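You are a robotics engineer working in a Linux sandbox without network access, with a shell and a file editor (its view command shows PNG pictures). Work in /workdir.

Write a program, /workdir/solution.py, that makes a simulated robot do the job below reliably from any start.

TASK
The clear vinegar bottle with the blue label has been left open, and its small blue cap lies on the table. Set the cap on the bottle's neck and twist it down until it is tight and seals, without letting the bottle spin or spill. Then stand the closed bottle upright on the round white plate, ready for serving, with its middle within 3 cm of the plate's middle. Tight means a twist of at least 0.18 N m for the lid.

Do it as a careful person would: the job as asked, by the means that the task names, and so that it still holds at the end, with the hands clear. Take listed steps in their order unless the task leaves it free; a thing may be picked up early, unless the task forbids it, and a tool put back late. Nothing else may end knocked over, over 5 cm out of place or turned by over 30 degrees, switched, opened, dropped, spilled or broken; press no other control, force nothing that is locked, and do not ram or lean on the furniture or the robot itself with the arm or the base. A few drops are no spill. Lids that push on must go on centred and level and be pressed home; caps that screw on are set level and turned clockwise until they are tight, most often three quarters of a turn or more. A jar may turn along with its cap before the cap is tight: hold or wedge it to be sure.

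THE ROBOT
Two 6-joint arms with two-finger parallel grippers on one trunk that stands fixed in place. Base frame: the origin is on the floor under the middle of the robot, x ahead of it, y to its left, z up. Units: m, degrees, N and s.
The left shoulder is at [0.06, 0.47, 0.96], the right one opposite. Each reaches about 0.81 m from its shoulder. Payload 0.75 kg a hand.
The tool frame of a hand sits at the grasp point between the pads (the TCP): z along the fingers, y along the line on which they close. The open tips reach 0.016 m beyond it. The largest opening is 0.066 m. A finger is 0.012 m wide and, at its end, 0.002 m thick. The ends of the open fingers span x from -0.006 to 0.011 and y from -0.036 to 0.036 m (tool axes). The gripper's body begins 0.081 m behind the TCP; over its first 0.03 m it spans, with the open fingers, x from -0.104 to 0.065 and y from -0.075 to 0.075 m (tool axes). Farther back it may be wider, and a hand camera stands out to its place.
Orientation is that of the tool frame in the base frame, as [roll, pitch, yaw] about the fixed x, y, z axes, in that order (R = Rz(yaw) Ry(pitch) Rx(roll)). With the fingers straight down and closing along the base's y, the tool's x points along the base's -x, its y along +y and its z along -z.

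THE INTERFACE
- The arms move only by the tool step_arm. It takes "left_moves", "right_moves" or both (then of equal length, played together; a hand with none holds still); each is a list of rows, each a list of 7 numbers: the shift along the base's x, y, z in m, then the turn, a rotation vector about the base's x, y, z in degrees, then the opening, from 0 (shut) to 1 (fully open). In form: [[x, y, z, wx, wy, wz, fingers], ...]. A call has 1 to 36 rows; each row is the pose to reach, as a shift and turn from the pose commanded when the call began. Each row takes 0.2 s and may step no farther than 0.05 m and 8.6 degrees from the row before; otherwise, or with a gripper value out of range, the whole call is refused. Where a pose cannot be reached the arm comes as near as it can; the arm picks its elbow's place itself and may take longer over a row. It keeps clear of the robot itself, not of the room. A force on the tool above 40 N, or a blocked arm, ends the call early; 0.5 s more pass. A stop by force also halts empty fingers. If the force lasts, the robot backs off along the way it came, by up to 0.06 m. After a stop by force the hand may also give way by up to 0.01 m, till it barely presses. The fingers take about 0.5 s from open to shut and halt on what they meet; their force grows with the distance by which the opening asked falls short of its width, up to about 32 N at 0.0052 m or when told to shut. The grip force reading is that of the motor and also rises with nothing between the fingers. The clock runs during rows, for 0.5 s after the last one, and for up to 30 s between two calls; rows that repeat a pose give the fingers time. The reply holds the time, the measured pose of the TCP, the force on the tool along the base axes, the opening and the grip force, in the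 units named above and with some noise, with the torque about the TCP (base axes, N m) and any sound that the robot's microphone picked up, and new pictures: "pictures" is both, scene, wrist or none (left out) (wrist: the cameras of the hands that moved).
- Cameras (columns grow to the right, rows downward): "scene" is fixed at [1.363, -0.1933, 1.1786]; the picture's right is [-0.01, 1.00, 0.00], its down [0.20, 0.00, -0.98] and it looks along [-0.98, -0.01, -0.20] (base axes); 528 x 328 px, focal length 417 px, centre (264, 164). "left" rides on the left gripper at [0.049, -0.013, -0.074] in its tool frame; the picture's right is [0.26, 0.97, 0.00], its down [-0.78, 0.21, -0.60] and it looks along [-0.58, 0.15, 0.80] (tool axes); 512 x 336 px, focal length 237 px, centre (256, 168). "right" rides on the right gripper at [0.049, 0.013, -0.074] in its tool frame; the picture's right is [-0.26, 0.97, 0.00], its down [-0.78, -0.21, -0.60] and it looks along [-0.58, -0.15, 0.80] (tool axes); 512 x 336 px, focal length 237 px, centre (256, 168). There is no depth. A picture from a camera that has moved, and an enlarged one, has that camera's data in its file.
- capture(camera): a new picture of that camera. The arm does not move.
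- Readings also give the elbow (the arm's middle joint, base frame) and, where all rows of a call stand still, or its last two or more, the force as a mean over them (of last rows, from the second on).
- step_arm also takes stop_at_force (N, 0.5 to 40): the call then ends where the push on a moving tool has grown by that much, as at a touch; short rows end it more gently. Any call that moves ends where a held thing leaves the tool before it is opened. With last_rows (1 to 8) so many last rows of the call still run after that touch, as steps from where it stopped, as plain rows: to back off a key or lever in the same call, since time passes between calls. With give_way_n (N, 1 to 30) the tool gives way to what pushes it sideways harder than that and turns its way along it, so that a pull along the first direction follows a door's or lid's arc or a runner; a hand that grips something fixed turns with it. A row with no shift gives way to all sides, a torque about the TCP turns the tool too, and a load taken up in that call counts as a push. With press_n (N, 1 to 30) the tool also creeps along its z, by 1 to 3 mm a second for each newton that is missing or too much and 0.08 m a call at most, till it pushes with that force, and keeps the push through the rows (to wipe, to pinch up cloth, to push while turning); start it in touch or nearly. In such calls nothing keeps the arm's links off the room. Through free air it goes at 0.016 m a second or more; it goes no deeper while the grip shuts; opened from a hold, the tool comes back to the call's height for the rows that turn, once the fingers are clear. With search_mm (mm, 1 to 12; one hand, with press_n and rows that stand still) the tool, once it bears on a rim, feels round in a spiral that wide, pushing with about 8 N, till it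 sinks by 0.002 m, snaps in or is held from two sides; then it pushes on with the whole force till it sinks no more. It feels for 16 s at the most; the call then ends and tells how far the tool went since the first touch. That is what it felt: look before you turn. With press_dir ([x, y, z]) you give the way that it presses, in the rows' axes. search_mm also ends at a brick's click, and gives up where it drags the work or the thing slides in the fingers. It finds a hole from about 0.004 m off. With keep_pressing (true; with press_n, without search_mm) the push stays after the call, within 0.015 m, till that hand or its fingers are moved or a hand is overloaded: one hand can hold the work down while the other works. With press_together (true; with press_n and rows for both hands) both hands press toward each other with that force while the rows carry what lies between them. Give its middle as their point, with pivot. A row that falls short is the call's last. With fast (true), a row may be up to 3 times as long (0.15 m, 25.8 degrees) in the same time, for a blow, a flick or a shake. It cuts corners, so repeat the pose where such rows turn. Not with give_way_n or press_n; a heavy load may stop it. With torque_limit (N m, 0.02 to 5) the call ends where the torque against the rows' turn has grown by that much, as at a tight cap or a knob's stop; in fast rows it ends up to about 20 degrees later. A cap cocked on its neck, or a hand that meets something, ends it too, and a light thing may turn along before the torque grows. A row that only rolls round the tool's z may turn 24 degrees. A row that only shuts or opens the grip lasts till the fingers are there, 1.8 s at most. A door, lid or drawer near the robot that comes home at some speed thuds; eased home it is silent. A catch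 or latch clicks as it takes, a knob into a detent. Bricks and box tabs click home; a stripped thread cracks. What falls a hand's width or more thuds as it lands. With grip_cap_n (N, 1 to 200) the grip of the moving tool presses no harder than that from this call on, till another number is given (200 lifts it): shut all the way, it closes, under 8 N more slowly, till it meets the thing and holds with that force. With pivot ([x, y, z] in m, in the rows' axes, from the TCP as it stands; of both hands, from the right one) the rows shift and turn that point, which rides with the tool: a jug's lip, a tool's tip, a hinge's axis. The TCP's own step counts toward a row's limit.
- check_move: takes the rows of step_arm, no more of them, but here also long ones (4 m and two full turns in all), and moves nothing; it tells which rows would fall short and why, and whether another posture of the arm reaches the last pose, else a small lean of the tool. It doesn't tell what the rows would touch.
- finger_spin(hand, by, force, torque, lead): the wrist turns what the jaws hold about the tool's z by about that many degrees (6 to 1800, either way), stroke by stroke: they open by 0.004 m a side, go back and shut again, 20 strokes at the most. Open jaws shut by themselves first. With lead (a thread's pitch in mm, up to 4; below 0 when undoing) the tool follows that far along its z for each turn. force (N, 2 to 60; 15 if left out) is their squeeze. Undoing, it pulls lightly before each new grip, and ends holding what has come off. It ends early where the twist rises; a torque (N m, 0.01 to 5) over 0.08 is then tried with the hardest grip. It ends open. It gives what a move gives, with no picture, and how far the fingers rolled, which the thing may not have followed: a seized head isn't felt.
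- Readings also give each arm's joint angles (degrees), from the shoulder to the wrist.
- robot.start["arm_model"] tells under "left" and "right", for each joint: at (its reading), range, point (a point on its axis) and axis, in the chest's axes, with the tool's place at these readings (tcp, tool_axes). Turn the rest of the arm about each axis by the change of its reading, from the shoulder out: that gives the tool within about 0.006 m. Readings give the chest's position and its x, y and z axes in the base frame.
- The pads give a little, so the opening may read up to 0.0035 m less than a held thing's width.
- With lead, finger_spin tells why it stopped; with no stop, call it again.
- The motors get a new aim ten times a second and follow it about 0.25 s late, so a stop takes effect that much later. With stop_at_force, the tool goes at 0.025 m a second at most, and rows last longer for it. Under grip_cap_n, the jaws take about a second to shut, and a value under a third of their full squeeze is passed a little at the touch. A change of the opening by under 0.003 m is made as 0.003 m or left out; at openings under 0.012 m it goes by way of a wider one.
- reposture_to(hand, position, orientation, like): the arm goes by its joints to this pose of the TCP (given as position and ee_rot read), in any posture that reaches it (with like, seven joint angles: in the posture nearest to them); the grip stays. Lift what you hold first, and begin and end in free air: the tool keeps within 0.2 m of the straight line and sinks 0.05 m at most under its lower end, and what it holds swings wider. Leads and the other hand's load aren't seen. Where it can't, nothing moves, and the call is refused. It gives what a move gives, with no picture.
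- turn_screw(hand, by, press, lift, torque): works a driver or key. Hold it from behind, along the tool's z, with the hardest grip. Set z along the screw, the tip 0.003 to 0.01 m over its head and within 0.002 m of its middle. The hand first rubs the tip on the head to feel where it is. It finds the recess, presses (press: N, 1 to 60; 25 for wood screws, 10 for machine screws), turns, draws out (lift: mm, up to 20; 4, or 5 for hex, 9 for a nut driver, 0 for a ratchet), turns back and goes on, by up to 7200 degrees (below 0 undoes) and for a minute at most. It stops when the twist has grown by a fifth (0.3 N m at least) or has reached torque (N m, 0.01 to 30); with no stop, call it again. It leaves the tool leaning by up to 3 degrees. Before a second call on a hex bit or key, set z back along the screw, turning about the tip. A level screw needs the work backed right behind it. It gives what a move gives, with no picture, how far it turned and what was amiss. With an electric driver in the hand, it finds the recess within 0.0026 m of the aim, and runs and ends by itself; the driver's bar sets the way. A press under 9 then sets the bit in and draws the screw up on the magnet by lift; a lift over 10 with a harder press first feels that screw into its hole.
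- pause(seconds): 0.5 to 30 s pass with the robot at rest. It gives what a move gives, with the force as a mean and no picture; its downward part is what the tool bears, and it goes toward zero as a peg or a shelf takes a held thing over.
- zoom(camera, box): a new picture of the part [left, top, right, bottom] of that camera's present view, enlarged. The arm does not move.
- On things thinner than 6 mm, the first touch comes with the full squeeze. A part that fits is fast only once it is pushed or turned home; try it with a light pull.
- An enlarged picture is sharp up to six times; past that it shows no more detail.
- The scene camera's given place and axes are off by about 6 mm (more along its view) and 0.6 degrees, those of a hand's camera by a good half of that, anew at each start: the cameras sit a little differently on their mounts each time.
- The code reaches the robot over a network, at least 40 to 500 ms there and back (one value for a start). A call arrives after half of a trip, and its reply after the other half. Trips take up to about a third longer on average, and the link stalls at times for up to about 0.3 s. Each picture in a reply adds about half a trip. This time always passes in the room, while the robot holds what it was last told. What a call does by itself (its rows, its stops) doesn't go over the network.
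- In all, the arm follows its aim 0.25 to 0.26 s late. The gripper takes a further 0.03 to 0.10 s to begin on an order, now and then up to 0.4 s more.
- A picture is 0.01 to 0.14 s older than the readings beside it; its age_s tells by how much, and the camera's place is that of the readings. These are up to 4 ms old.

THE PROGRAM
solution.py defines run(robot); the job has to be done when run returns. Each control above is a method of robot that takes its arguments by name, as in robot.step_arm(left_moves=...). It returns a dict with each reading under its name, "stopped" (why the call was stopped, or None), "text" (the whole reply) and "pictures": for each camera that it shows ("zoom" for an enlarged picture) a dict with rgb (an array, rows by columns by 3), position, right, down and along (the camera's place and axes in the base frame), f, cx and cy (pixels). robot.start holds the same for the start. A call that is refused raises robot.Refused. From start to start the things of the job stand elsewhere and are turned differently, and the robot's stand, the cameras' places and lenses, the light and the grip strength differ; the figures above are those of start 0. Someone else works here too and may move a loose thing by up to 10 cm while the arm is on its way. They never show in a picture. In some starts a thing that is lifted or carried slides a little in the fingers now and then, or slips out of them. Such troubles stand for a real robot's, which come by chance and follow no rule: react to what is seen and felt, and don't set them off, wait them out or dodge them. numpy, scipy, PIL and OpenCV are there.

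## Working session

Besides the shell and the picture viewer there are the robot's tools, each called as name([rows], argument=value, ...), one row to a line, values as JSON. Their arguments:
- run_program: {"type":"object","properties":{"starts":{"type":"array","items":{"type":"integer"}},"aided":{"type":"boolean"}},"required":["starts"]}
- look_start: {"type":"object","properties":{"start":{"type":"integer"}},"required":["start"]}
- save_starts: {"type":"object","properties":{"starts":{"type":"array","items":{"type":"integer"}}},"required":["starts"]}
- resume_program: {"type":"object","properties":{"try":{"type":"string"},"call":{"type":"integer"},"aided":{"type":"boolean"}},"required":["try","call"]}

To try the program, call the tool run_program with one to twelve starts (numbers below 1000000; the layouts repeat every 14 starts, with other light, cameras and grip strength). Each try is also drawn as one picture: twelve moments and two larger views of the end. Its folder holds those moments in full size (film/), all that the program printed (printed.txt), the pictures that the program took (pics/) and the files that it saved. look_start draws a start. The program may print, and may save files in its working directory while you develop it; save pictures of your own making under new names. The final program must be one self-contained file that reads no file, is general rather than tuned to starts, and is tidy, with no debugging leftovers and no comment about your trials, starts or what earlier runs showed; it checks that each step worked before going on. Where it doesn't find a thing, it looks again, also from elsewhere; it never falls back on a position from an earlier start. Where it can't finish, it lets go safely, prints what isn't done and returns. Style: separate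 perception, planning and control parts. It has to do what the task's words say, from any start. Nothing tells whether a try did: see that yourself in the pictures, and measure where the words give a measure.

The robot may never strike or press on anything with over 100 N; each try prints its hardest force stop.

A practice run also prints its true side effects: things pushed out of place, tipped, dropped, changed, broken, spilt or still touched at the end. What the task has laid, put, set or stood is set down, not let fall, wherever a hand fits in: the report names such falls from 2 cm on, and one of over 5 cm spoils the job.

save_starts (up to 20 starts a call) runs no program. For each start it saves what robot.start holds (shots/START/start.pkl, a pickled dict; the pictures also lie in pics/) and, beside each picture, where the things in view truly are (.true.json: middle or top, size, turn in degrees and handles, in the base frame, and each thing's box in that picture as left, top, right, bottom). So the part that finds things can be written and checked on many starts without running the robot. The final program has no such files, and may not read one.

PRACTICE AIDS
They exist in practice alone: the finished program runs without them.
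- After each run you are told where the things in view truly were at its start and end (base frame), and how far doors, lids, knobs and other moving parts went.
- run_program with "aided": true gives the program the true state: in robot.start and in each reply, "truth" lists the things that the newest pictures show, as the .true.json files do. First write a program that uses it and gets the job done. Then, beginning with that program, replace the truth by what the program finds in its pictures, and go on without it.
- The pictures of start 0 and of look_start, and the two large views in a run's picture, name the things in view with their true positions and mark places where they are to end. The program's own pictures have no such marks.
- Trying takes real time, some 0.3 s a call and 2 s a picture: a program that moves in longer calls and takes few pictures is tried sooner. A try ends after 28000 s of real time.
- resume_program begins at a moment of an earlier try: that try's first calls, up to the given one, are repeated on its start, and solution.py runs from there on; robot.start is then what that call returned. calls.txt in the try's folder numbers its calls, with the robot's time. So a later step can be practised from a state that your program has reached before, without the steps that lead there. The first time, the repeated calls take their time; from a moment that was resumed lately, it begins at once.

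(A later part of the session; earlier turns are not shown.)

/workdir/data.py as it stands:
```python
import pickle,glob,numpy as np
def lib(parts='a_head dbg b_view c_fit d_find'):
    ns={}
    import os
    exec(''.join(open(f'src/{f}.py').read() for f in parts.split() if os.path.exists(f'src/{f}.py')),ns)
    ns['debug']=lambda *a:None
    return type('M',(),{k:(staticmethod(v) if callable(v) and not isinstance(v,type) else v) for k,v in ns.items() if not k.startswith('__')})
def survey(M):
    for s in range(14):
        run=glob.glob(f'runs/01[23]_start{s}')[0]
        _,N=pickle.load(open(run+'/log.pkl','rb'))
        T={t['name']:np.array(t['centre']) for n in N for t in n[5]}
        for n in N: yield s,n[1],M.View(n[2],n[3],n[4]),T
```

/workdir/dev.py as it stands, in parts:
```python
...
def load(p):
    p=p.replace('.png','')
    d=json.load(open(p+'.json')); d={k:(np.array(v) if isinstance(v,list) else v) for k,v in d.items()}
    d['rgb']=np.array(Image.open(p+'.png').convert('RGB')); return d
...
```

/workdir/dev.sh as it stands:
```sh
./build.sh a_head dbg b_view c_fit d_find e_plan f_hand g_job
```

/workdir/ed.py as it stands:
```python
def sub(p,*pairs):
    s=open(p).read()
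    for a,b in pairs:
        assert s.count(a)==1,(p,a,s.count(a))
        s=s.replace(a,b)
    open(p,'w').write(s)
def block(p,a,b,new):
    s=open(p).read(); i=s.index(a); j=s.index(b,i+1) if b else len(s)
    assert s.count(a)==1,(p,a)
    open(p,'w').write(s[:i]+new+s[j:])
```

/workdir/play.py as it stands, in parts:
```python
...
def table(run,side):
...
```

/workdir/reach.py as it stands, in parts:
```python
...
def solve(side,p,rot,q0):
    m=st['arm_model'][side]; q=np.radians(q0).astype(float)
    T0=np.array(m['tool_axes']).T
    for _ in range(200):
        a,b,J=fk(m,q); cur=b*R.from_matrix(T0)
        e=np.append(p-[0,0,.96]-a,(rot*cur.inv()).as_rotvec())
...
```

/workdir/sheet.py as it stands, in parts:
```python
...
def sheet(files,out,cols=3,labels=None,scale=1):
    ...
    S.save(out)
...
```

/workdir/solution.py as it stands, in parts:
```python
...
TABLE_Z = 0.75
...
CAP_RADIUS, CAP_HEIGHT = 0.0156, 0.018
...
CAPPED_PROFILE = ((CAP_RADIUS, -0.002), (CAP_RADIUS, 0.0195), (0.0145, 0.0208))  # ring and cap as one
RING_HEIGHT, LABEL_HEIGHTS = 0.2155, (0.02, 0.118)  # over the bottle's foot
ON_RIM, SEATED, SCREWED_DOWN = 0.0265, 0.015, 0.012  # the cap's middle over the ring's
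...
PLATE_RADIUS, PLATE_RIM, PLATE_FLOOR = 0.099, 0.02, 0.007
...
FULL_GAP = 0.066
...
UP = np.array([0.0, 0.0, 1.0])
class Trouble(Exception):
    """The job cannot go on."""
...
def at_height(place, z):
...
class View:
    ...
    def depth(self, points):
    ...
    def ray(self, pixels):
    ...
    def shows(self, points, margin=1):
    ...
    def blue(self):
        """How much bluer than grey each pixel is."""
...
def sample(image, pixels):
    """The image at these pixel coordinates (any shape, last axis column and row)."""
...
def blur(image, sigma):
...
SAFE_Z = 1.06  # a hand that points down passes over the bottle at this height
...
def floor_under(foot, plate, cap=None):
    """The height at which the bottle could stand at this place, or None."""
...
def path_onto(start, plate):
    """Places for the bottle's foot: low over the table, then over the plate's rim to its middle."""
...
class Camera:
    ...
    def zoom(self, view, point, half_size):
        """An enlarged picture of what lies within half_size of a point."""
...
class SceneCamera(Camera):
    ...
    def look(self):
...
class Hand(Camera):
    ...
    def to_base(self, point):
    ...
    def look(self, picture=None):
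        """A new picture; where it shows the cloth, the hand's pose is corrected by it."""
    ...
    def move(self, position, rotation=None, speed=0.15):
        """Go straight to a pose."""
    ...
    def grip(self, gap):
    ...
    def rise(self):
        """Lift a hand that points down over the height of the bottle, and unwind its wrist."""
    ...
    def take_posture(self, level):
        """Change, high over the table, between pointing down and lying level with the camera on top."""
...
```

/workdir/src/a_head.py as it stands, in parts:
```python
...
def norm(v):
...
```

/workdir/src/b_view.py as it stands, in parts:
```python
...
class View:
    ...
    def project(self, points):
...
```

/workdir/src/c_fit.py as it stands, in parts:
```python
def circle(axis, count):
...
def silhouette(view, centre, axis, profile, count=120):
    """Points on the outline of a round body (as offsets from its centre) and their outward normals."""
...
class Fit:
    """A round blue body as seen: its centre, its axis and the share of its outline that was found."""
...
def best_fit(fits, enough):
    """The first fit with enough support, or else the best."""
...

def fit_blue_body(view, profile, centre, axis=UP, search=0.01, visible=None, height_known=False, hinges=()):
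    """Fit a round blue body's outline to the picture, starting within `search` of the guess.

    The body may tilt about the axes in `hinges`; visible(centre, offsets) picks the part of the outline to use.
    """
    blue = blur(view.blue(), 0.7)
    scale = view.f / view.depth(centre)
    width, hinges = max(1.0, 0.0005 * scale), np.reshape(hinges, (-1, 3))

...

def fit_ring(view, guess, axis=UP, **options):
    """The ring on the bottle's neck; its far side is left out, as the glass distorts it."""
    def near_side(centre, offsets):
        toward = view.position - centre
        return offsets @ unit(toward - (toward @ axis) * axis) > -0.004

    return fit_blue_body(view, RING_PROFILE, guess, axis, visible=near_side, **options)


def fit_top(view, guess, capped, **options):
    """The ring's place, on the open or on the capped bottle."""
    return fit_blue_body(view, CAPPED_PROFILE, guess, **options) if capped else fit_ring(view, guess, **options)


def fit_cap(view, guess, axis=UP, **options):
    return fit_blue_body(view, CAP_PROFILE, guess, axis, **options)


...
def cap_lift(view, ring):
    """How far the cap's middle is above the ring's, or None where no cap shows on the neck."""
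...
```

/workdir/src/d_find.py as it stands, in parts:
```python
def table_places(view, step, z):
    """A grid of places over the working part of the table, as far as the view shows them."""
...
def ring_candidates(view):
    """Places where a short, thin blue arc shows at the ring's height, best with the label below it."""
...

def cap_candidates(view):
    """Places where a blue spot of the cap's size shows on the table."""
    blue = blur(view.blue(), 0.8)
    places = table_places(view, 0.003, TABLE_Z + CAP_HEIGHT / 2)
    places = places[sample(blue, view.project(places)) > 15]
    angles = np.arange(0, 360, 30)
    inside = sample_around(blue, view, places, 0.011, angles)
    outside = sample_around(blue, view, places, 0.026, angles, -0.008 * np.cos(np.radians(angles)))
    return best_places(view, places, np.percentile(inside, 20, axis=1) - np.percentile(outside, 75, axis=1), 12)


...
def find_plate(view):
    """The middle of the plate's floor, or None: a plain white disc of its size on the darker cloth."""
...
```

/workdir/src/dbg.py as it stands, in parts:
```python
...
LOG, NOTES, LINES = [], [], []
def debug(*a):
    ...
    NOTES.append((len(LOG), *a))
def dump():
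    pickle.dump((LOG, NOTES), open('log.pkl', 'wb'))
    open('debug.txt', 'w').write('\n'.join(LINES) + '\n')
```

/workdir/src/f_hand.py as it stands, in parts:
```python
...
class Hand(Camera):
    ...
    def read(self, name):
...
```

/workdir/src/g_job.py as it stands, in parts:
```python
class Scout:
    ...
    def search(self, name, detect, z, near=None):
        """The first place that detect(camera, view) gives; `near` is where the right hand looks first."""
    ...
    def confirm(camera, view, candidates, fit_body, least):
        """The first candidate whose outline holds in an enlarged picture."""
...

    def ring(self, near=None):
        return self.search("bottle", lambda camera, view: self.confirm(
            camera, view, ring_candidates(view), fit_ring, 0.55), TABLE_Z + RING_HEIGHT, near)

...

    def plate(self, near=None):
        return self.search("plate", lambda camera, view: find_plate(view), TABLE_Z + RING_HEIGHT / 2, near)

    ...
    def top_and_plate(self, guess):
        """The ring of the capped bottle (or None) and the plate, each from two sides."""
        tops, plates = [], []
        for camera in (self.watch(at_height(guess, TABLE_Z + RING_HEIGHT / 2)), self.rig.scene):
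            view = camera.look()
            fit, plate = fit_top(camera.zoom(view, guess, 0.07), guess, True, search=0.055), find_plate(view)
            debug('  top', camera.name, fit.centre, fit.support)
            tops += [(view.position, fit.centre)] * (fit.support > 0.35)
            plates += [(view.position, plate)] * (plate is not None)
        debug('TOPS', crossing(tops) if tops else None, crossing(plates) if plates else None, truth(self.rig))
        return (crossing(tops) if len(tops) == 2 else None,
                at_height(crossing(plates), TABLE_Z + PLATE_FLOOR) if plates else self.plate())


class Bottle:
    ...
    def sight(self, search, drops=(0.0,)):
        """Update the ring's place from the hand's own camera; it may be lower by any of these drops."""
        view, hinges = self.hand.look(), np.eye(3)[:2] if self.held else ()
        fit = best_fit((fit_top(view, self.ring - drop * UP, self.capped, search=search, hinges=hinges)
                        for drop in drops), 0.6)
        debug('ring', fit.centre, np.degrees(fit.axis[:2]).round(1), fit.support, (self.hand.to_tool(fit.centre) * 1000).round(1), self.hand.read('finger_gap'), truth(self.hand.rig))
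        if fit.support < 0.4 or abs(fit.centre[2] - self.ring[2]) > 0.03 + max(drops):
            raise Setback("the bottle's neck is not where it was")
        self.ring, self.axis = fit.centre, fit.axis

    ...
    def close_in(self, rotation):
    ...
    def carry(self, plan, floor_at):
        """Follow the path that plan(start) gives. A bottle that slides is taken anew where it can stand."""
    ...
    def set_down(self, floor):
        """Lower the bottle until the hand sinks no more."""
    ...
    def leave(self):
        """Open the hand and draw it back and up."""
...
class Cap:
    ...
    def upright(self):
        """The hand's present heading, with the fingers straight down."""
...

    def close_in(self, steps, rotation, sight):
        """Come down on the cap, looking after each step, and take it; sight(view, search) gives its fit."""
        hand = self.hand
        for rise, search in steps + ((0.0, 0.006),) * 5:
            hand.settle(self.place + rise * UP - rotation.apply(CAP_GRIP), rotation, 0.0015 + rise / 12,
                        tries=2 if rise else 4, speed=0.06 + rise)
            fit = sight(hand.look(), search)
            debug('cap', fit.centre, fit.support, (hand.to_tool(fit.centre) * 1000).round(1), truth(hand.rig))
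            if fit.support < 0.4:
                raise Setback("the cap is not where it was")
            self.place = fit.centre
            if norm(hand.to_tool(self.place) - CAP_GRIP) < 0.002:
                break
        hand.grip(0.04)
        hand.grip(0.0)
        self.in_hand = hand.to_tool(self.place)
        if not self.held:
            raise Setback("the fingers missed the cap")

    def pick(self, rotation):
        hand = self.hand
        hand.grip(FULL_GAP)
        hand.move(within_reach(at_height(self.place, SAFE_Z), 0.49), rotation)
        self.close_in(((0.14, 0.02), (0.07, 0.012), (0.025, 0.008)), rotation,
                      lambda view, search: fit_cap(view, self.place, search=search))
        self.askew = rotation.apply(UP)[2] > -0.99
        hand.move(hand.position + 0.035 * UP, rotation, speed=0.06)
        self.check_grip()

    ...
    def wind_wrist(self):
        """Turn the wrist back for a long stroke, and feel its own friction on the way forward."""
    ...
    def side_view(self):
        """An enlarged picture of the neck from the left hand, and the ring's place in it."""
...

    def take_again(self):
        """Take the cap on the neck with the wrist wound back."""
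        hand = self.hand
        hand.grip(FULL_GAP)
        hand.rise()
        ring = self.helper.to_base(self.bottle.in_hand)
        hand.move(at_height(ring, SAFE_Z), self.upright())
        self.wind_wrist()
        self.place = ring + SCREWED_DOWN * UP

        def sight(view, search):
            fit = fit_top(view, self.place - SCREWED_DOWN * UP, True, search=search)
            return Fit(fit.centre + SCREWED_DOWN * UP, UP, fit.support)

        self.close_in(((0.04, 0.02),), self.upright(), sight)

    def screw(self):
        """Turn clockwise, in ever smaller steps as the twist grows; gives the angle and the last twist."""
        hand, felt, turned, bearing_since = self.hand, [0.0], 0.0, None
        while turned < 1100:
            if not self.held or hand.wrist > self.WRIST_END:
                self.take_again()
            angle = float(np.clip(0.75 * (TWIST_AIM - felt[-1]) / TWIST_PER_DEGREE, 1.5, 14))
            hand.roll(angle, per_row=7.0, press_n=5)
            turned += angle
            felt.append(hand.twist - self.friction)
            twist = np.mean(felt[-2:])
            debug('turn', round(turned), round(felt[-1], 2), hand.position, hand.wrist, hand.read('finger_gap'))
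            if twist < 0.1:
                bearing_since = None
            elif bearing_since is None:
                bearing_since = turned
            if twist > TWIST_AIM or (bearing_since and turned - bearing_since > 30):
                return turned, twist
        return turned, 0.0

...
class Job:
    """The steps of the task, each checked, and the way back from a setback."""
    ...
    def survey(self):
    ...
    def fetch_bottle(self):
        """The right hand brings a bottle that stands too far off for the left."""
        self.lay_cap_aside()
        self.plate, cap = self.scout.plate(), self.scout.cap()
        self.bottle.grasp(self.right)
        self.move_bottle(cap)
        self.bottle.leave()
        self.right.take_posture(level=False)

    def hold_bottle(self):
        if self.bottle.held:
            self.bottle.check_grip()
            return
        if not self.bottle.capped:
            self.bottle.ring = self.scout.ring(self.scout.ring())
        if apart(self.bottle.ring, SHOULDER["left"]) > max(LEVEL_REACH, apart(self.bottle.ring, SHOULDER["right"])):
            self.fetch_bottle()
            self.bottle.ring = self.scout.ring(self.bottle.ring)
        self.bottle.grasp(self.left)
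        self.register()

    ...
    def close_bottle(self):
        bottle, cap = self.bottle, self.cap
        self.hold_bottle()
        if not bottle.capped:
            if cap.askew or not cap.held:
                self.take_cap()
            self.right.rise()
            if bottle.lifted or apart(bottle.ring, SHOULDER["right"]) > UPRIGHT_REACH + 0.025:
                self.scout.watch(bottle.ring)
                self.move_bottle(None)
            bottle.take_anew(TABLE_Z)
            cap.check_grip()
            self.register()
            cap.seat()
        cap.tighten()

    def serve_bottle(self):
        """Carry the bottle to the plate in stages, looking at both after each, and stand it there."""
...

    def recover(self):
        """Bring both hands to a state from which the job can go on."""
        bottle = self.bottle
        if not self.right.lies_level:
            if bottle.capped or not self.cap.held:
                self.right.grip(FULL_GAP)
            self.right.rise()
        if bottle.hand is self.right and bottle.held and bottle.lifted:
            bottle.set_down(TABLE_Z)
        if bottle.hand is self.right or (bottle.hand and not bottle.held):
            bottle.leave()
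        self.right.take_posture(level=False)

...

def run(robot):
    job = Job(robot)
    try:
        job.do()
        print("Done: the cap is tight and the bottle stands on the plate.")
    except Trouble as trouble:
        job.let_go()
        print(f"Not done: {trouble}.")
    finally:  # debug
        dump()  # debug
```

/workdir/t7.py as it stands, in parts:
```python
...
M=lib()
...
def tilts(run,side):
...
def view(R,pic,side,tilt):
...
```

```bash
cd /workdir && cat > rep.py <<'E'
import pickle,sys,glob,re,numpy as np
for run in sorted(sum((glob.glob(f'runs/{p}*') for p in sys.argv[1:]),[]),key=lambda r:(r[5:8],int(r.split('start')[1]))):
    try: L,N=pickle.load(open(run+'/log.pkl','rb'))
    except Exception as e: print(run,'no log'); continue
    tilt=(0,0);F=0;T={};jumps=[];lidt=0
    for i,(k,a,r) in enumerate(L):
        for s in('left','right'):
            if r.get(s+'_contact_force'): F=max(F,np.linalg.norm(r[s+'_contact_force']))
        for t in r.get('truth') or []:
            n=t['name'][:3]
            if n=='vin' and t['tilt']>tilt[0]: tilt=(t['tilt'],i+1)
            if n=='lid': lidt=max(lidt,t['tilt'])
            if n=='sid' and n in T and np.linalg.norm(np.subtract(t['centre'],T[n]['centre']))>0.004: jumps.append(f"plate@{i+1}")
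            T[n]=t
    D=open(run+'/debug.txt').read().split('\n')
    ev=[];prev=None
    for l in D:
        m=re.match(r'\[(\d+)\] ring \[.*?\] \[.*?\] (\S+) \[(.*?)\] (\S+)',l)
        if m and float(m[4])<0.034:
            x=float(m[3].split()[0])
            if prev is not None and prev-x>4: ev.append(f'slide{prev-x:.0f}@{m[1]}')
            prev=x
        elif m: prev=None
        m=re.match(r'\[(\d+)\] (SETBACK|STOP) (.*)',l)
        if m: ev.append(f'{m[2][:4]}@{m[1]}:{m[3][:40]}')
        m=re.match(r'\[(\d+)\] SCREWED (\S+) (\S+) (\S+)',l)
        if m: ev.append(f'screw@{m[1]} {float(m[2]):.0f}/{m[3][:4]}/{m[4]}')
    off=np.linalg.norm(np.subtract(T['vin']['centre'],T['sid']['centre'])[:2])*1000 if 'vin' in T and 'sid' in T else -1
    print(run[5:],f"off {off:.0f} tilt{tilt} lid{lidt} F{F:.0f} over{sum(' OVER ' in l for l in D)}",' '.join(jumps+ev))
E
python3 rep.py 022; grep -h -B1 -A3 SETBACK runs/022_start9/debug.txt runs/022_start13/debug.txt | sed -E 's/(sid|lid)\[[^ ]*//g; s/  +/ /g' | cut -c1-160; grep -h TOPS runs/022_start{10,6}/debug.txt | sed -E 's/lid\[[^ ]*//g; s/  +/ /g'
```

```text
022_start2 off 9 tilt(3, 78) lid25 F26 over8 screw@151 268/0.29/0.0115 slide7@164 slide6@186 slide6@262
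022_start3 off 6 tilt(2, 62) lid19 F24 over6 slide26@61 screw@151 263/0.31/0.0119
022_start6 off 7 tilt(3, 164) lid19 F27 over6 screw@135 269/0.30/0.0117
022_start8 off 6 tilt(5, 207) lid28 F26 over6 screw@190 263/0.28/0.0115 slide6@229
022_start9 off 12 tilt(5, 161) lid32 F26 over6 screw@146 260/0.29/0.0119 slide6@162 SETB@174:the bottle's neck is not where it was
022_start10 off 11 tilt(2, 41) lid18 F30 over4 screw@150 267/0.27/0.0123
022_start11 off 8 tilt(2, 50) lid33 F34 over8 screw@184 262/0.27/0.0117
022_start13 off 3 tilt(3, 90) lid26 F31 over8 screw@179 273/0.30/0.0117 SETB@244:the bottle's neck is not where it was
[174] ring [ 0.3208 -0.0682 0.9647] [0. 0.] 0.2283 [14.6 6.6 -2.3] 0.066 vin[0.308,-0.064,0.866]t0y-173 
[174] SETBACK the bottle's neck is not where it was
[177] move left [ 0.2991 -0.0311 0.9598] err [ 0.1 -1.4 2.7] [0. 0. 0.] [5.3, -13.6, -8.0] [73.4, 28.1, 0.0, 115.7, -153.8, 59.7, -16.4]
[178] move left [ 0.2804 -0.009 1.16 ] err [ 1.7 -5. -3.4] [0. 0. 0.] [0.1, -1.4, -9.3] [75.1, 1.7, 0.0, 109.4, -132.5, 33.3, -44.9]
[180] move left [0.2283 0.0595 1.1572] err [-2.5 -1.8 12.6] [ 1. 0.3 -0.2] [4.8, -13.8, 1.2] [82.9, -14.0, 0.0, 123.9, -122.0, 38.7, -54.2]
--
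[244] ring [0.3121 0.2384 0.9714] [0. 0.] 0.1538 [26.5 -5.5 1.5] 0.0658 vin[0.31,0.24,0.873]t0y31 
[244] SETBACK the bottle's neck is not where it was
[247] move left [0.2642 0.2339 0.9584] err [-0.7 -0.2 3.6] [0. 0. 0.] [2.7, -11.1, -11.0] [88.5, 9.9, 0.0, 146.3, -88.6, 87.2, -22.2]
[248] move left [0.2334 0.2338 1.16 ] err [ 1.4 -4.7 -0.9] [0. 0. 0.] [2.5, -0.5, -8.0] [95.3, -20.2, 0.0, 128.4, -84.6, 95.8, -69.9]
[250] move left [0.1487 0.2339 1.1596] err [28.5 -3.5 -4.4] [-0.9 0.4 0.2] [5.4, 7.4, -2.2] [109.0, -17.8, 0.0, 128.3, -81.1, 108.2, -67.4]
[160] TOPS [ 0.2879 -0.0829 0.9612] [0.3384 0.3377 0.7512] vin[0.284,-0.083,0.867]t0y-111 sid[0.334,0.332,0.76]t0y-148 
[177] TOPS [0.311 0.046 0.985] [0.3334 0.3354 0.757 ] vin[0.307,0.042,0.891]t1y-100 sid[0.334,0.332,0.76]t0y-148 
[192] TOPS [0.3371 0.1702 1.0078] None vin[0.334,0.164,0.913]t1y-70 sid[0.334,0.332,0.76]t0y-148 
[212] TOPS [0.3528 0.3003 1.0049] [0.339 0.3356 0.7499] vin[0.35,0.292,0.91]t2y-39 sid[0.334,0.332,0.76]t0y-148 
[222] TOPS [0.3424 0.3371 1.0017] [0.3384 0.3364 0.7499] vin[0.34,0.328,0.907]t2y-30 sid[0.334,0.332,0.76]t0y-148 
[233] TOPS [0.3445 0.3346 0.9677] [0.3371 0.3314 0.757 ] vin[0.34,0.326,0.873]t1y-29 sid[0.334,0.332,0.76]t0y-148 
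[243] TOPS [0.3477 0.3308 0.9674] [0.3376 0.3346 0.7518] vin[0.342,0.324,0.873]t0y-29 sid[0.334,0.332,0.76]t0y-148 
[144] TOPS [ 0.2934 -0.0978 0.9647] [0.388 0.2651 0.7549] vin[0.293,-0.089,0.867]t0y147 sid[0.384,0.265,0.76]t0y-18 
[163] TOPS [0.3279 0.0364 0.9853] [0.3872 0.2664 0.757 ] vin[0.329,0.042,0.888]t2y157 sid[0.384,0.265,0.76]t0y-18 
[178] TOPS [0.3597 0.1647 1.0008] [0.3873 0.2615 0.7536] vin[0.362,0.17,0.903]t2y-175 sid[0.384,0.265,0.76]t0y-18 
[190] TOPS [0.3887 0.2677 1.0019] [0.3874 0.2627 0.7544] vin[0.388,0.268,0.904]t2y-154 sid[0.384,0.265,0.76]t0y-18 
[201] TOPS [0.3895 0.2652 0.9706] [0.3876 0.2627 0.7548] vin[0.388,0.267,0.873]t1y-154 sid[0.384,0.265,0.76]t0y-18 
[211] TOPS [0.394 0.2616 0.9701] [0.3875 0.2626 0.7546] vin[0.391,0.266,0.873]t0y-154 sid[0.384,0.265,0.76]t0y-18 
```

```bash
cd /workdir && cat > t8.py <<'E'
import pickle,sys,numpy as np,cv2
from t7 import *
from sheet import sheet
I=[];Lb=[]
for arg in sys.argv[1:]:
    run,n=arg.split(':'); n=int(n)
    L,N=pickle.load(open(f'runs/{run}/log.pkl','rb')); R={};TL=tilts(run,'left')
    for k,a,r in L[:n]: R.update(r)
    v,p,rot=view(R,L[n-1][2]['pictures']['left'],'left',TL[max(m for m in TL if m<=n)])
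    g=p+rot.apply([0.0165,0,0.003]); im=v.picture['rgb'].copy()
    for s,c in ((0.03,(255,0,0)),(0.015,(255,255,0)),(0.008,(0,255,0))):
        f=M.fit_top(v,g,True,search=s); print(arg,s,rot.inv().apply(f.centre-p)*1000,f.support)
        o,_=M.silhouette(v,f.centre,f.axis,M.CAPPED_PROFILE)
        for q in v.project(f.centre+o)[::2]: cv2.circle(im,(int(q[0]),int(q[1])),1,c,-1)
    I.append(im);Lb.append(arg)
sheet(I,'view/a.png',2,Lb)
E
python3 t8.py 022_start9:174 022_start13:244
```

```text
022_start9:174 0.03 [15.8  8.  -5.4] 0.22898013102211925
022_start9:174 0.015 [15.8  8.  -5.4] 0.22943458098125677
022_start9:174 0.008 [16.   2.5 -4.9] 0.30238960936882375
022_start13:244 0.03 [26.1 -3.4  0.4] 0.3842585408212553
022_start13:244 0.015 [26.1 -3.4  0.4] 0.3844961296076915
022_start13:244 0.008 [26.7 -4.6 -1.5] 0.23023822106679773
```

View /workdir/view/a.png

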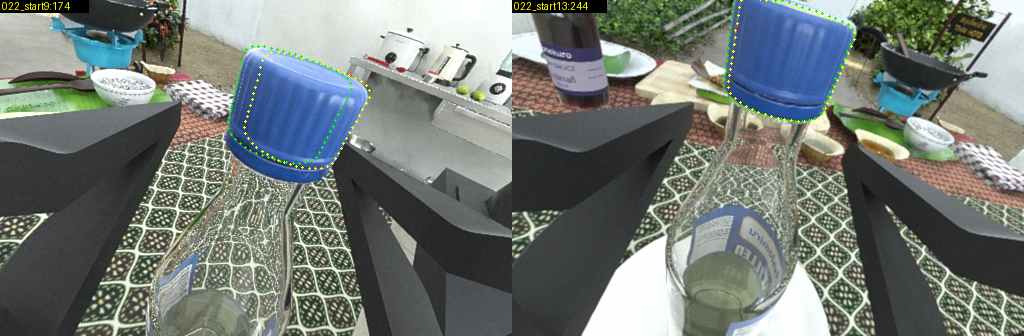

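```bash
cd /workdir && cp solution.py old_solution.py && python3 - <<'E'
from ed import *
block('src/c_fit.py','def fit_blue_body(','def fit_ring(','''class Outline:
    """The outline of a round blue body in a picture; visible(centre, offsets) picks the part of it to use."""

    def __init__(self, view, profile, visible):
        self.view, self.profile, self.visible = view, profile, visible
        self.blue = blur(view.blue(), 0.7)

    def points(self, centre, axis):
        offsets, normals = silhouette(self.view, centre, axis, self.profile)
        keep = np.ones(len(offsets), bool) if self.visible is None else self.visible(centre, offsets)
        return offsets[keep], normals[keep]

    def edge(self, pixels, normals, reach):
        return sample(self.blue, pixels - reach * normals) - sample(self.blue, pixels + reach * normals)

    def scan(self, centre, axis, search, sizes):
        """The best centre on a grid across the line of sight, for these apparent sizes."""
        view, (offsets, normals) = self.view, self.points(centre, axis)
        if len(offsets) < 20:
            return centre
        scale, middle = view.f / view.depth(centre), view.project(centre)
        ticks = np.arange(-search, search + 1e-6, max(0.0007, search / 45))
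        shifts = np.stack(np.meshgrid(ticks, ticks), axis=-1).reshape(-1, 2) * scale
        shifts = shifts[np.linalg.norm(shifts, axis=1) <= search * scale + 1]
        spokes = view.project(centre + offsets[::2]) - middle
        scores = [np.clip(self.edge(middle + size * spokes + shifts[:, None], normals[::2], max(1.0, 0.0009 * scale)),
                          -10, 45).mean(axis=1) for size in sizes]
        size, shift = np.unravel_index(np.argmax(scores), np.shape(scores))
        return view.position + view.ray(middle + shifts[shift]) * view.depth(centre) / sizes[size]

    def refine(self, fit, reach, hinges, known_z):
        """Move the body to the edges found within reach; it may tilt about the hinges."""
        view, centre, (offsets, normals) = self.view, fit.centre, self.points(fit.centre, fit.axis)
        scale, pixels = view.f / view.depth(centre), view.project(centre + offsets)
        width, ticks = max(1.0, 0.0005 * scale), np.linspace(-1, 1, 41) * max(2.0, reach * scale)
        shown = view.shows(centre + offsets, 2 * width)
        if shown.sum() < 20:
            return Fit(centre, fit.axis, 0.0)
        steps = self.edge(pixels[:, None] + ticks[:, None] * normals[:, None], normals[:, None], width)
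        peak = steps.max(axis=1)
        top = np.maximum(steps - 0.7 * peak[:, None], 0) + 1e-6
        misses, weights = top @ ticks / top.sum(axis=1) / scale, np.clip((peak - 8) / 20, 0, 1) * shown
        if weights.sum() < 8:
            return Fit(centre, fit.axis, 0.0)
        motions = [np.tile(d, (len(offsets), 1)) for d in np.eye(3)] + [np.cross(d, offsets) / 0.02 for d in hinges]
        rows = np.stack([np.sum((view.project(centre + offsets + 1e-4 * m) - pixels) * normals, axis=1)
                         for m in motions], axis=1) / 1e-4 / scale
        pins = np.diag([0, 0, 0 if known_z is None else 900.0] + [0.01] * len(hinges))
        kept, tolerance = weights, max(0.00015, 0.5 / scale)
        for _ in range(6):
            step = np.linalg.solve((rows.T * kept) @ rows + pins + 1e-3 * np.eye(len(pins)),
                                   (rows.T * kept) @ misses + pins[2] * ((known_z or 0) - centre[2]))
            kept = weights / (1 + ((rows @ step - misses) / tolerance) ** 4)
        return Fit(centre + step[:3], Rotation.from_rotvec(step[3:] @ hinges / 0.02).apply(fit.axis),
                   float(kept.sum() / max(shown.sum(), 0.6 * len(shown))))


def fit_blue_body(view, profile, guess, axis=UP, search=0.01, visible=None, height_known=False, hinges=()):
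    """Fit a round blue body to the picture, within `search` of the guess, at its height if that is known."""
    if not view.shows(guess, -search * view.f / max(view.depth(guess), 0.02)):
        return Fit(guess, axis, 0.0)
    outline, hinges = Outline(view, profile, visible), np.reshape(hinges, (-1, 3))
    spread = 2 if height_known else 4
    centre = outline.scan(guess, axis, search, 1.06 ** np.arange(-spread, spread + 1))
    fit = Fit(outline.scan(centre, axis, 0.0028, 1.03 ** np.arange(-2, 3)), axis, 0.0)
    for reach in (0.0025, 0.0016, 0.001, 0.001, 0.001):
        fit = outline.refine(fit, reach, hinges, guess[2] if height_known else None)
    return fit


''')
E
cat > cmp.py <<'E'
import pickle,sys,numpy as np,inspect,io,contextlib
from data import lib
np.set_printoptions(precision=1,suppress=True)
M=lib()
class Robot:
    class Refused(Exception): pass
    def __init__(s,L,start): s.L=L; s.i=0; s.start=start
    def __getattr__(s,name):
        def f(**a):
            if s.i>=len(s.L) or s.L[s.i][0]!=name: raise SystemExit
            s.i+=1; return s.L[s.i-1][2]
        return f
for run in sys.argv[2:]:
    L,N=pickle.load(open(f'runs/{run}/log.pkl','rb'))
    ns={}; exec(open(sys.argv[1]).read(),ns); ns['dump']=lambda:None
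    rb=Robot(L,pickle.load(open(f"shots/{run.split('start')[1]}/start.pkl",'rb')))
    old=ns['fit_blue_body']; res=[]
    def both(*a,**k):
        o=old(*a,**k); n=M.fit_blue_body(*a,**k); d=np.linalg.norm(o.centre-n.centre)*1000
        res.append((o.support,n.support))
        if (max(o.support,n.support)>0.33 and (d>1.5 or abs(o.support-n.support)>0.15)):
            print(run,rb.i,[f.function for f in inspect.stack()[1:4]],f'{o.support:.2f}->{n.support:.2f}',(n.centre-o.centre)*1000)
        return o
    ns['fit_blue_body']=both
    try: ns['run'](rb)
    except SystemExit: pass
    print(run,rb.i,len(L),np.mean(res,axis=0)*100)
E
(python3 cmp.py old_solution.py 022_start9 022_start3 022_start10 > c1.txt 2>&1 &  python3 cmp.py old_solution.py 022_start13 022_start2 > c2.txt 2>&1; wait); cat c1.txt c2.txt | cut -c1-150
```

```text
022_start9 174 ['fit_top', '<genexpr>', 'best_fit'] 0.23->0.73 [-1.7 10.9  1.2]
Trying again: the bottle's neck is not where it was.
022_start9 223 ['fit_top', '<genexpr>', 'best_fit'] 0.35->0.57 [ 0.9 -0.9 -4. ]
022_start9 225 ['fit_top', '<genexpr>', 'best_fit'] 0.40->0.54 [ 0.8 -0.6 -4.1]
Done: the cap is tight and the bottle stands on the plate.
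022_start9 265 265 [68.4 69.2]
022_start3 61 ['fit_ring', 'fit_top', '<genexpr>'] 0.61->0.60 [-1.   2.3  2.7]
022_start3 63 ['fit_ring', 'fit_top', '<genexpr>'] 0.00->0.58 [-4.8 15.1 22.3]
022_start3 214 ['fit_top', '<genexpr>', 'best_fit'] 0.58->0.77 [ 0. -0. -0.]
Done: the cap is tight and the bottle stands on the plate.
022_start3 221 221 [73.6 74.5]
022_start10 181 ['fit_top', '<genexpr>', 'best_fit'] 0.34->0.50 [ 0.8 -0.8 -4.4]
022_start10 183 ['fit_top', '<genexpr>', 'best_fit'] 0.37->0.50 [ 0.7 -0.4 -4.1]
022_start10 185 ['fit_top', '<genexpr>', 'best_fit'] 0.44->0.59 [ 0.6 -0.3 -4.6]
022_start10 187 ['fit_top', '<genexpr>', 'best_fit'] 0.41->0.34 [ 4.6 -3.8 -4.3]
022_start10 199 ['fit_top', '<genexpr>', 'best_fit'] 0.42->0.58 [ 2.3 -0.9  1.9]
022_start10 199 ['fit_top', '<genexpr>', 'best_fit'] 0.39->0.58 [ 0.6 -0.2 -5. ]
022_start10 201 ['fit_top', '<genexpr>', 'best_fit'] 0.38->0.31 [ 9.6 -6.  -5.7]
022_start10 236 ['fit_top', '<genexpr>', 'best_fit'] 0.56->0.73 [ 0. -0.  0.]
Done: the cap is tight and the bottle stands on the plate.
022_start10 243 243 [63.2 65.1]
022_start13 36 ['fit_cap', 'confirm', '<lambda>'] 0.28->0.47 [-0. -0.  0.]
Trying again: the bottle's neck is not where it was.
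Done: the cap is tight and the bottle stands on the plate.
022_start13 283 283 [72.2 72.4]
022_start2 32 ['fit_cap', 'confirm', '<lambda>'] 0.22->0.38 [0. 0. 0.]
022_start2 226 ['fit_top', '<genexpr>', 'best_fit'] 0.21->0.56 [ 2.4 -2.7  5.7]
022_start2 239 ['fit_top', '<genexpr>', 'best_fit'] 0.49->0.27 [ 0.6 -0.6 -3.7]
Done: the cap is tight and the bottle stands on the plate.
022_start2 309 309 [69.4 69.8]
```

```bash
cd /workdir && cat > cmp2.py <<'E'
import pickle,sys,numpy as np,cv2,io,contextlib
from data import lib
from sheet import sheet
M=lib(); np.set_printoptions(precision=1,suppress=True)
src=open('cmp.py').read(); exec(src[src.index('class Robot'):src.index('for run in')])
I=[];Lb=[]
for arg in sys.argv[2:]:
    run,ns_=arg.split(':'); want=[int(x) for x in ns_.split(',')]
    L,N=pickle.load(open(f'runs/{run}/log.pkl','rb'))
    ns={}; exec(open(sys.argv[1]).read(),ns); ns['dump']=lambda:None
    rb=Robot(L[:max(want)],pickle.load(open(f"shots/{int(run.split('start')[1])%14}/start.pkl",'rb')) if not N else N[0][1])
    old=ns['fit_blue_body']; seen=set()
    def both(*a,**k):
        o=old(*a,**k)
        if rb.i in want and rb.i not in seen:
            seen.add(rb.i); n=M.fit_blue_body(*a,**k); v=a[0]; im=v.picture['rgb'].copy()
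            c=v.project(o.centre).astype(int); 
            big=cv2.resize(im,None,fx=2,fy=2,interpolation=cv2.INTER_CUBIC)
            for f,col in ((o,(255,0,0)),(n,(255,255,0))):
                of,_=M.silhouette(v,f.centre,f.axis,a[1])
                for q in v.project(f.centre+of)[::2]: cv2.circle(big,(int(q[0]*2),int(q[1]*2)),1,col,-1)
            x=int(np.clip(c[0]*2-256,0,big.shape[1]-512)); y=int(np.clip(c[1]*2-220,0,big.shape[0]-336))
            I.append(big[y:y+336,x:x+512].copy()); Lb.append(f'{rb.i} {o.support:.2f} {n.support:.2f}')
        return o
    ns['fit_blue_body']=both
    try: ns['run'](rb)
    except SystemExit: pass
sheet(I,'view/a.png',3,Lb)
E
python3 cmp2.py old_solution.py 022_start10:181,187,201 022_start9:223 022_start2:226,239
```

```text
Trying again: the bottle's neck is not where it was.
```

View /workdir/view/a.png

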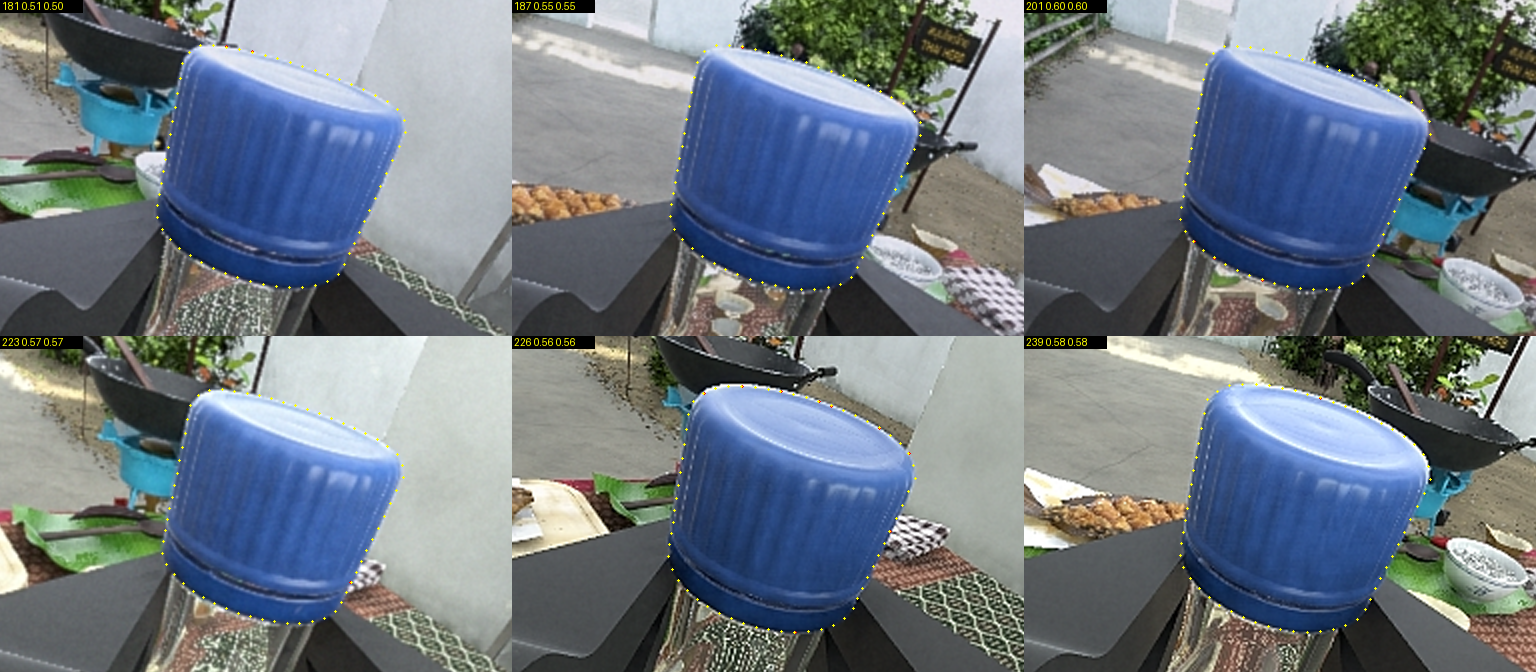

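```bash
cd /workdir && grep -h -e '^\[3[5-9]\]' runs/022_start13/debug.txt | grep -e confirm -e FOUND | cut -c1-150; grep -h -e '^\[3[1-5]\]' runs/022_start2/debug.txt | grep -e confirm -e FOUND| cut -c1-150; sed -n '/^class Cap/,/def pick/p;/def take_again/,/^class Job/p' src/g_job.py | head -5
```

```text
[36]    confirm [ 0.3882 -0.0949  0.759 ] 0.2794
[37]    confirm [0.4095 0.0478 0.759 ] 0.1499
[38]    confirm [0.2996 0.3888 0.759 ] 0.1313
[32]    confirm [ 0.3977 -0.207   0.759 ] 0.2249
[33]    confirm [0.4228 0.0042 0.759 ] 0.1988
[34]    confirm [0.3527 0.4009 0.759 ] 0.186
class Cap:
    """Handles the cap with the right hand, while the left holds the bottle and watches from the side."""

    WOUND, WRIST_END = -155.0, 155.0
```

```bash
cd /workdir && python3 - <<'E'
from ed import *
sub('src/d_find.py',
('''def cap_candidates(view):
    """Places where a blue spot of the cap's size shows on the table."""
    blue = blur(view.blue(), 0.8)
    places = table_places(view, 0.003, TABLE_Z + CAP_HEIGHT / 2)''','''def cap_candidates(view, z):
    """Places at this height where a blue spot of the cap's size shows."""
    blue = blur(view.blue(), 0.8)
    places = table_places(view, 0.003, z)'''))
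block('src/g_job.py','    def ring(self, near=None):','    def plate(self, near=None):','''    def ring(self, capped, near=None):
        def detect(camera, view):
            if capped:
                places = cap_candidates(view, TABLE_Z + RING_HEIGHT + PLATE_FLOOR / 2 + CAP_HEIGHT / 2)
                return self.confirm(camera, view, [p - CAP_HEIGHT / 2 * UP for p in places], fit_capped, 0.35)
            return self.confirm(camera, view, ring_candidates(view), fit_ring, 0.55)

        return self.search("bottle", detect, TABLE_Z + RING_HEIGHT, near)

    def cap(self, near=None):
        return self.search("cap", lambda camera, view: self.confirm(
            camera, view, cap_candidates(view, TABLE_Z + CAP_HEIGHT / 2), fit_cap, 0.42), TABLE_Z, near)

''')
block('src/c_fit.py','def fit_top(','def fit_cap(','''def fit_capped(view, guess, **options):
    """The ring's place on the capped bottle."""
    return fit_blue_body(view, CAPPED_PROFILE, guess, **options)


''')
sub('src/g_job.py',
('fit, plate = fit_top(camera.zoom(view, guess, 0.07), guess, True, search=0.055), find_plate(view)','fit, plate = fit_capped(camera.zoom(view, guess, 0.07), guess, search=0.055), find_plate(view)'),
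('''        view, hinges = self.hand.look(), np.eye(3)[:2] if self.held else ()
        fit = best_fit((fit_top(view, self.ring - drop * UP, self.capped, search=search, hinges=hinges)
                        for drop in drops), 0.6)
''','''        view, fit_top = self.hand.look(), fit_capped if self.capped else fit_ring
        hinges = np.eye(3)[:2] if self.held else ()
        fit = best_fit((fit_top(view, self.ring - drop * UP, search=search, hinges=hinges) for drop in drops), 0.6)
'''),
('if fit.support < 0.4 or abs(fit.centre[2] - self.ring[2])','if fit.support < 0.35 or abs(fit.centre[2] - self.ring[2])'),
('''        if not self.bottle.capped:
            self.bottle.ring = self.scout.ring(self.scout.ring())
''','''        self.bottle.ring = self.scout.ring(self.bottle.capped, self.scout.ring(self.bottle.capped))
'''),
('self.bottle.ring = self.scout.ring(self.bottle.ring)','self.bottle.ring = self.scout.ring(self.bottle.capped, self.bottle.ring)'),
('''        self.plate, cap = self.scout.plate(), self.scout.cap()
''','''        self.plate, cap = self.scout.plate(), None if self.bottle.capped else self.scout.cap()
'''))
block('src/g_job.py','    def take_again(self):','    def screw(self):','''    def take_again(self, lift):
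        """Take the cap that sits this high on the neck, with the wrist wound back."""
        hand = self.hand
        hand.grip(FULL_GAP)
        hand.rise()
        self.place = self.helper.to_base(self.bottle.in_hand) + lift * UP
        hand.move(at_height(self.place, SAFE_Z + 0.01), self.upright())
        self.wind_wrist()
        self.close_in(((0.04, 0.02),), self.upright(), visible=lambda centre, offsets: offsets[:, 2] > -0.005)

''')
sub('src/g_job.py',
('''    def close_in(self, steps, rotation, sight):
        """Come down on the cap, looking after each step, and take it; sight(view, search) gives its fit."""''',
'''    def close_in(self, steps, rotation, visible=None):
        """Come down on the cap, looking after each step (a height and how far to search), and take it."""'''),
('fit = sight(hand.look(), search)','fit = fit_cap(hand.look(), self.place, search=search, visible=visible)'),
('''(0.025, 0.008)), rotation,
                      lambda view, search: fit_cap(view, self.place, search=search))''','''(0.025, 0.008)), rotation)'''),
('                self.take_again()','                self.take_again(SCREWED_DOWN)'),
('''        if not bottle.capped:
            if cap.askew or not cap.held:
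''','''        if not bottle.capped and not cap.held and cap.place is not None:
            lift = cap_lift(*cap.side_view())
            if lift is not None:
                cap.take_again(lift)
        if not bottle.capped:
            if cap.askew or not cap.held:
'''))
block('src/g_job.py','    def recover(self):','def run(robot):','''    def clear_right_hand(self):
        if not self.right.lies_level:
            if self.bottle.capped or not self.cap.held:
                self.right.grip(FULL_GAP)
            self.right.rise()

    def release_bottle(self):
        """Stand the bottle where it is, or on the plate if it hangs over the rim, and take the hand away."""
        bottle = self.bottle
        if bottle.held and bottle.lifted:
            if floor_under(bottle.foot, self.plate) is None:
                bottle.carry(lambda start: path_onto(start, self.plate), lambda foot: None)
            bottle.set_down(floor_under(bottle.foot, self.plate) or self.plate[2])
        if bottle.hand:
            bottle.leave()

    def recover(self, afresh):
        """Bring both hands to a state from which the job can go on."""
        self.clear_right_hand()
        if afresh or self.bottle.hand is self.right or not self.bottle.held:
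            self.release_bottle()
        self.right.take_posture(level=False)

    def let_go(self):
        """Put down what the hands hold and take them away."""
        for step in (self.clear_right_hand, self.lay_cap_aside, self.release_bottle):
            try:
                step()
            except Trouble as trouble:
                print(f"While letting go: {trouble}.")

    def do(self):
        self.survey()
        setbacks = []
        while len(setbacks) < 5:
            try:
                if setbacks:
                    self.recover(afresh=setbacks[-1] in setbacks[:-1])
                if not self.cap.tight:
                    self.close_bottle()
                self.serve_bottle()
                return
            except Setback as setback:
                setbacks.append(str(setback))
                print(f"Setback: {setback}.")
                debug('SETBACK', setback)
        raise Trouble("there were too many setbacks")


''')
sub('src/g_job.py',
('''        job.let_go()
        print(f"Not done: {trouble}.")
''','''        job.let_go()
        left_undone = "" if job.cap.tight else "the cap is not tight and "
        print(f"Not done: {left_undone}the bottle is not served, as {trouble}.")
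'''))
sub('src/dbg.py',('def dump():','def keep(robot):\n    NOTES.append((0, dict(robot.start)))\ndef dump():'))
sub('src/g_job.py',('    job = Job(robot)\n','    job = Job(robot)\n    keep(robot)  # debug\n'))
sub('cmp.py',('''pickle.load(open(f"shots/{run.split('start')[1]}/start.pkl",'rb'))''','N[0][1]'))
sub('rep.py',("    off=np","""    ys=[(re.search(r'vin\\S*y(-?\\d+)',l)[1]) for l in D if ' side ' in l and 'vin' in l]
    if len(ys)>1: ev.append(f'spin{int(ys[-1])-int(ys[-2])}')
    ev+=['sc'+l.split()[-1][:2] for l in D if ' lift ' in l]
    off=np"""),("lid{lidt} ",""))
E
./dev.sh; grep -n "fit_top" solution.py
```

```text
938:        view, fit_top = self.hand.look(), fit_capped if self.capped else fit_ring
940:        fit = best_fit((fit_top(view, self.ring - drop * UP, search=search, hinges=hinges) for drop in drops), 0.6)
```

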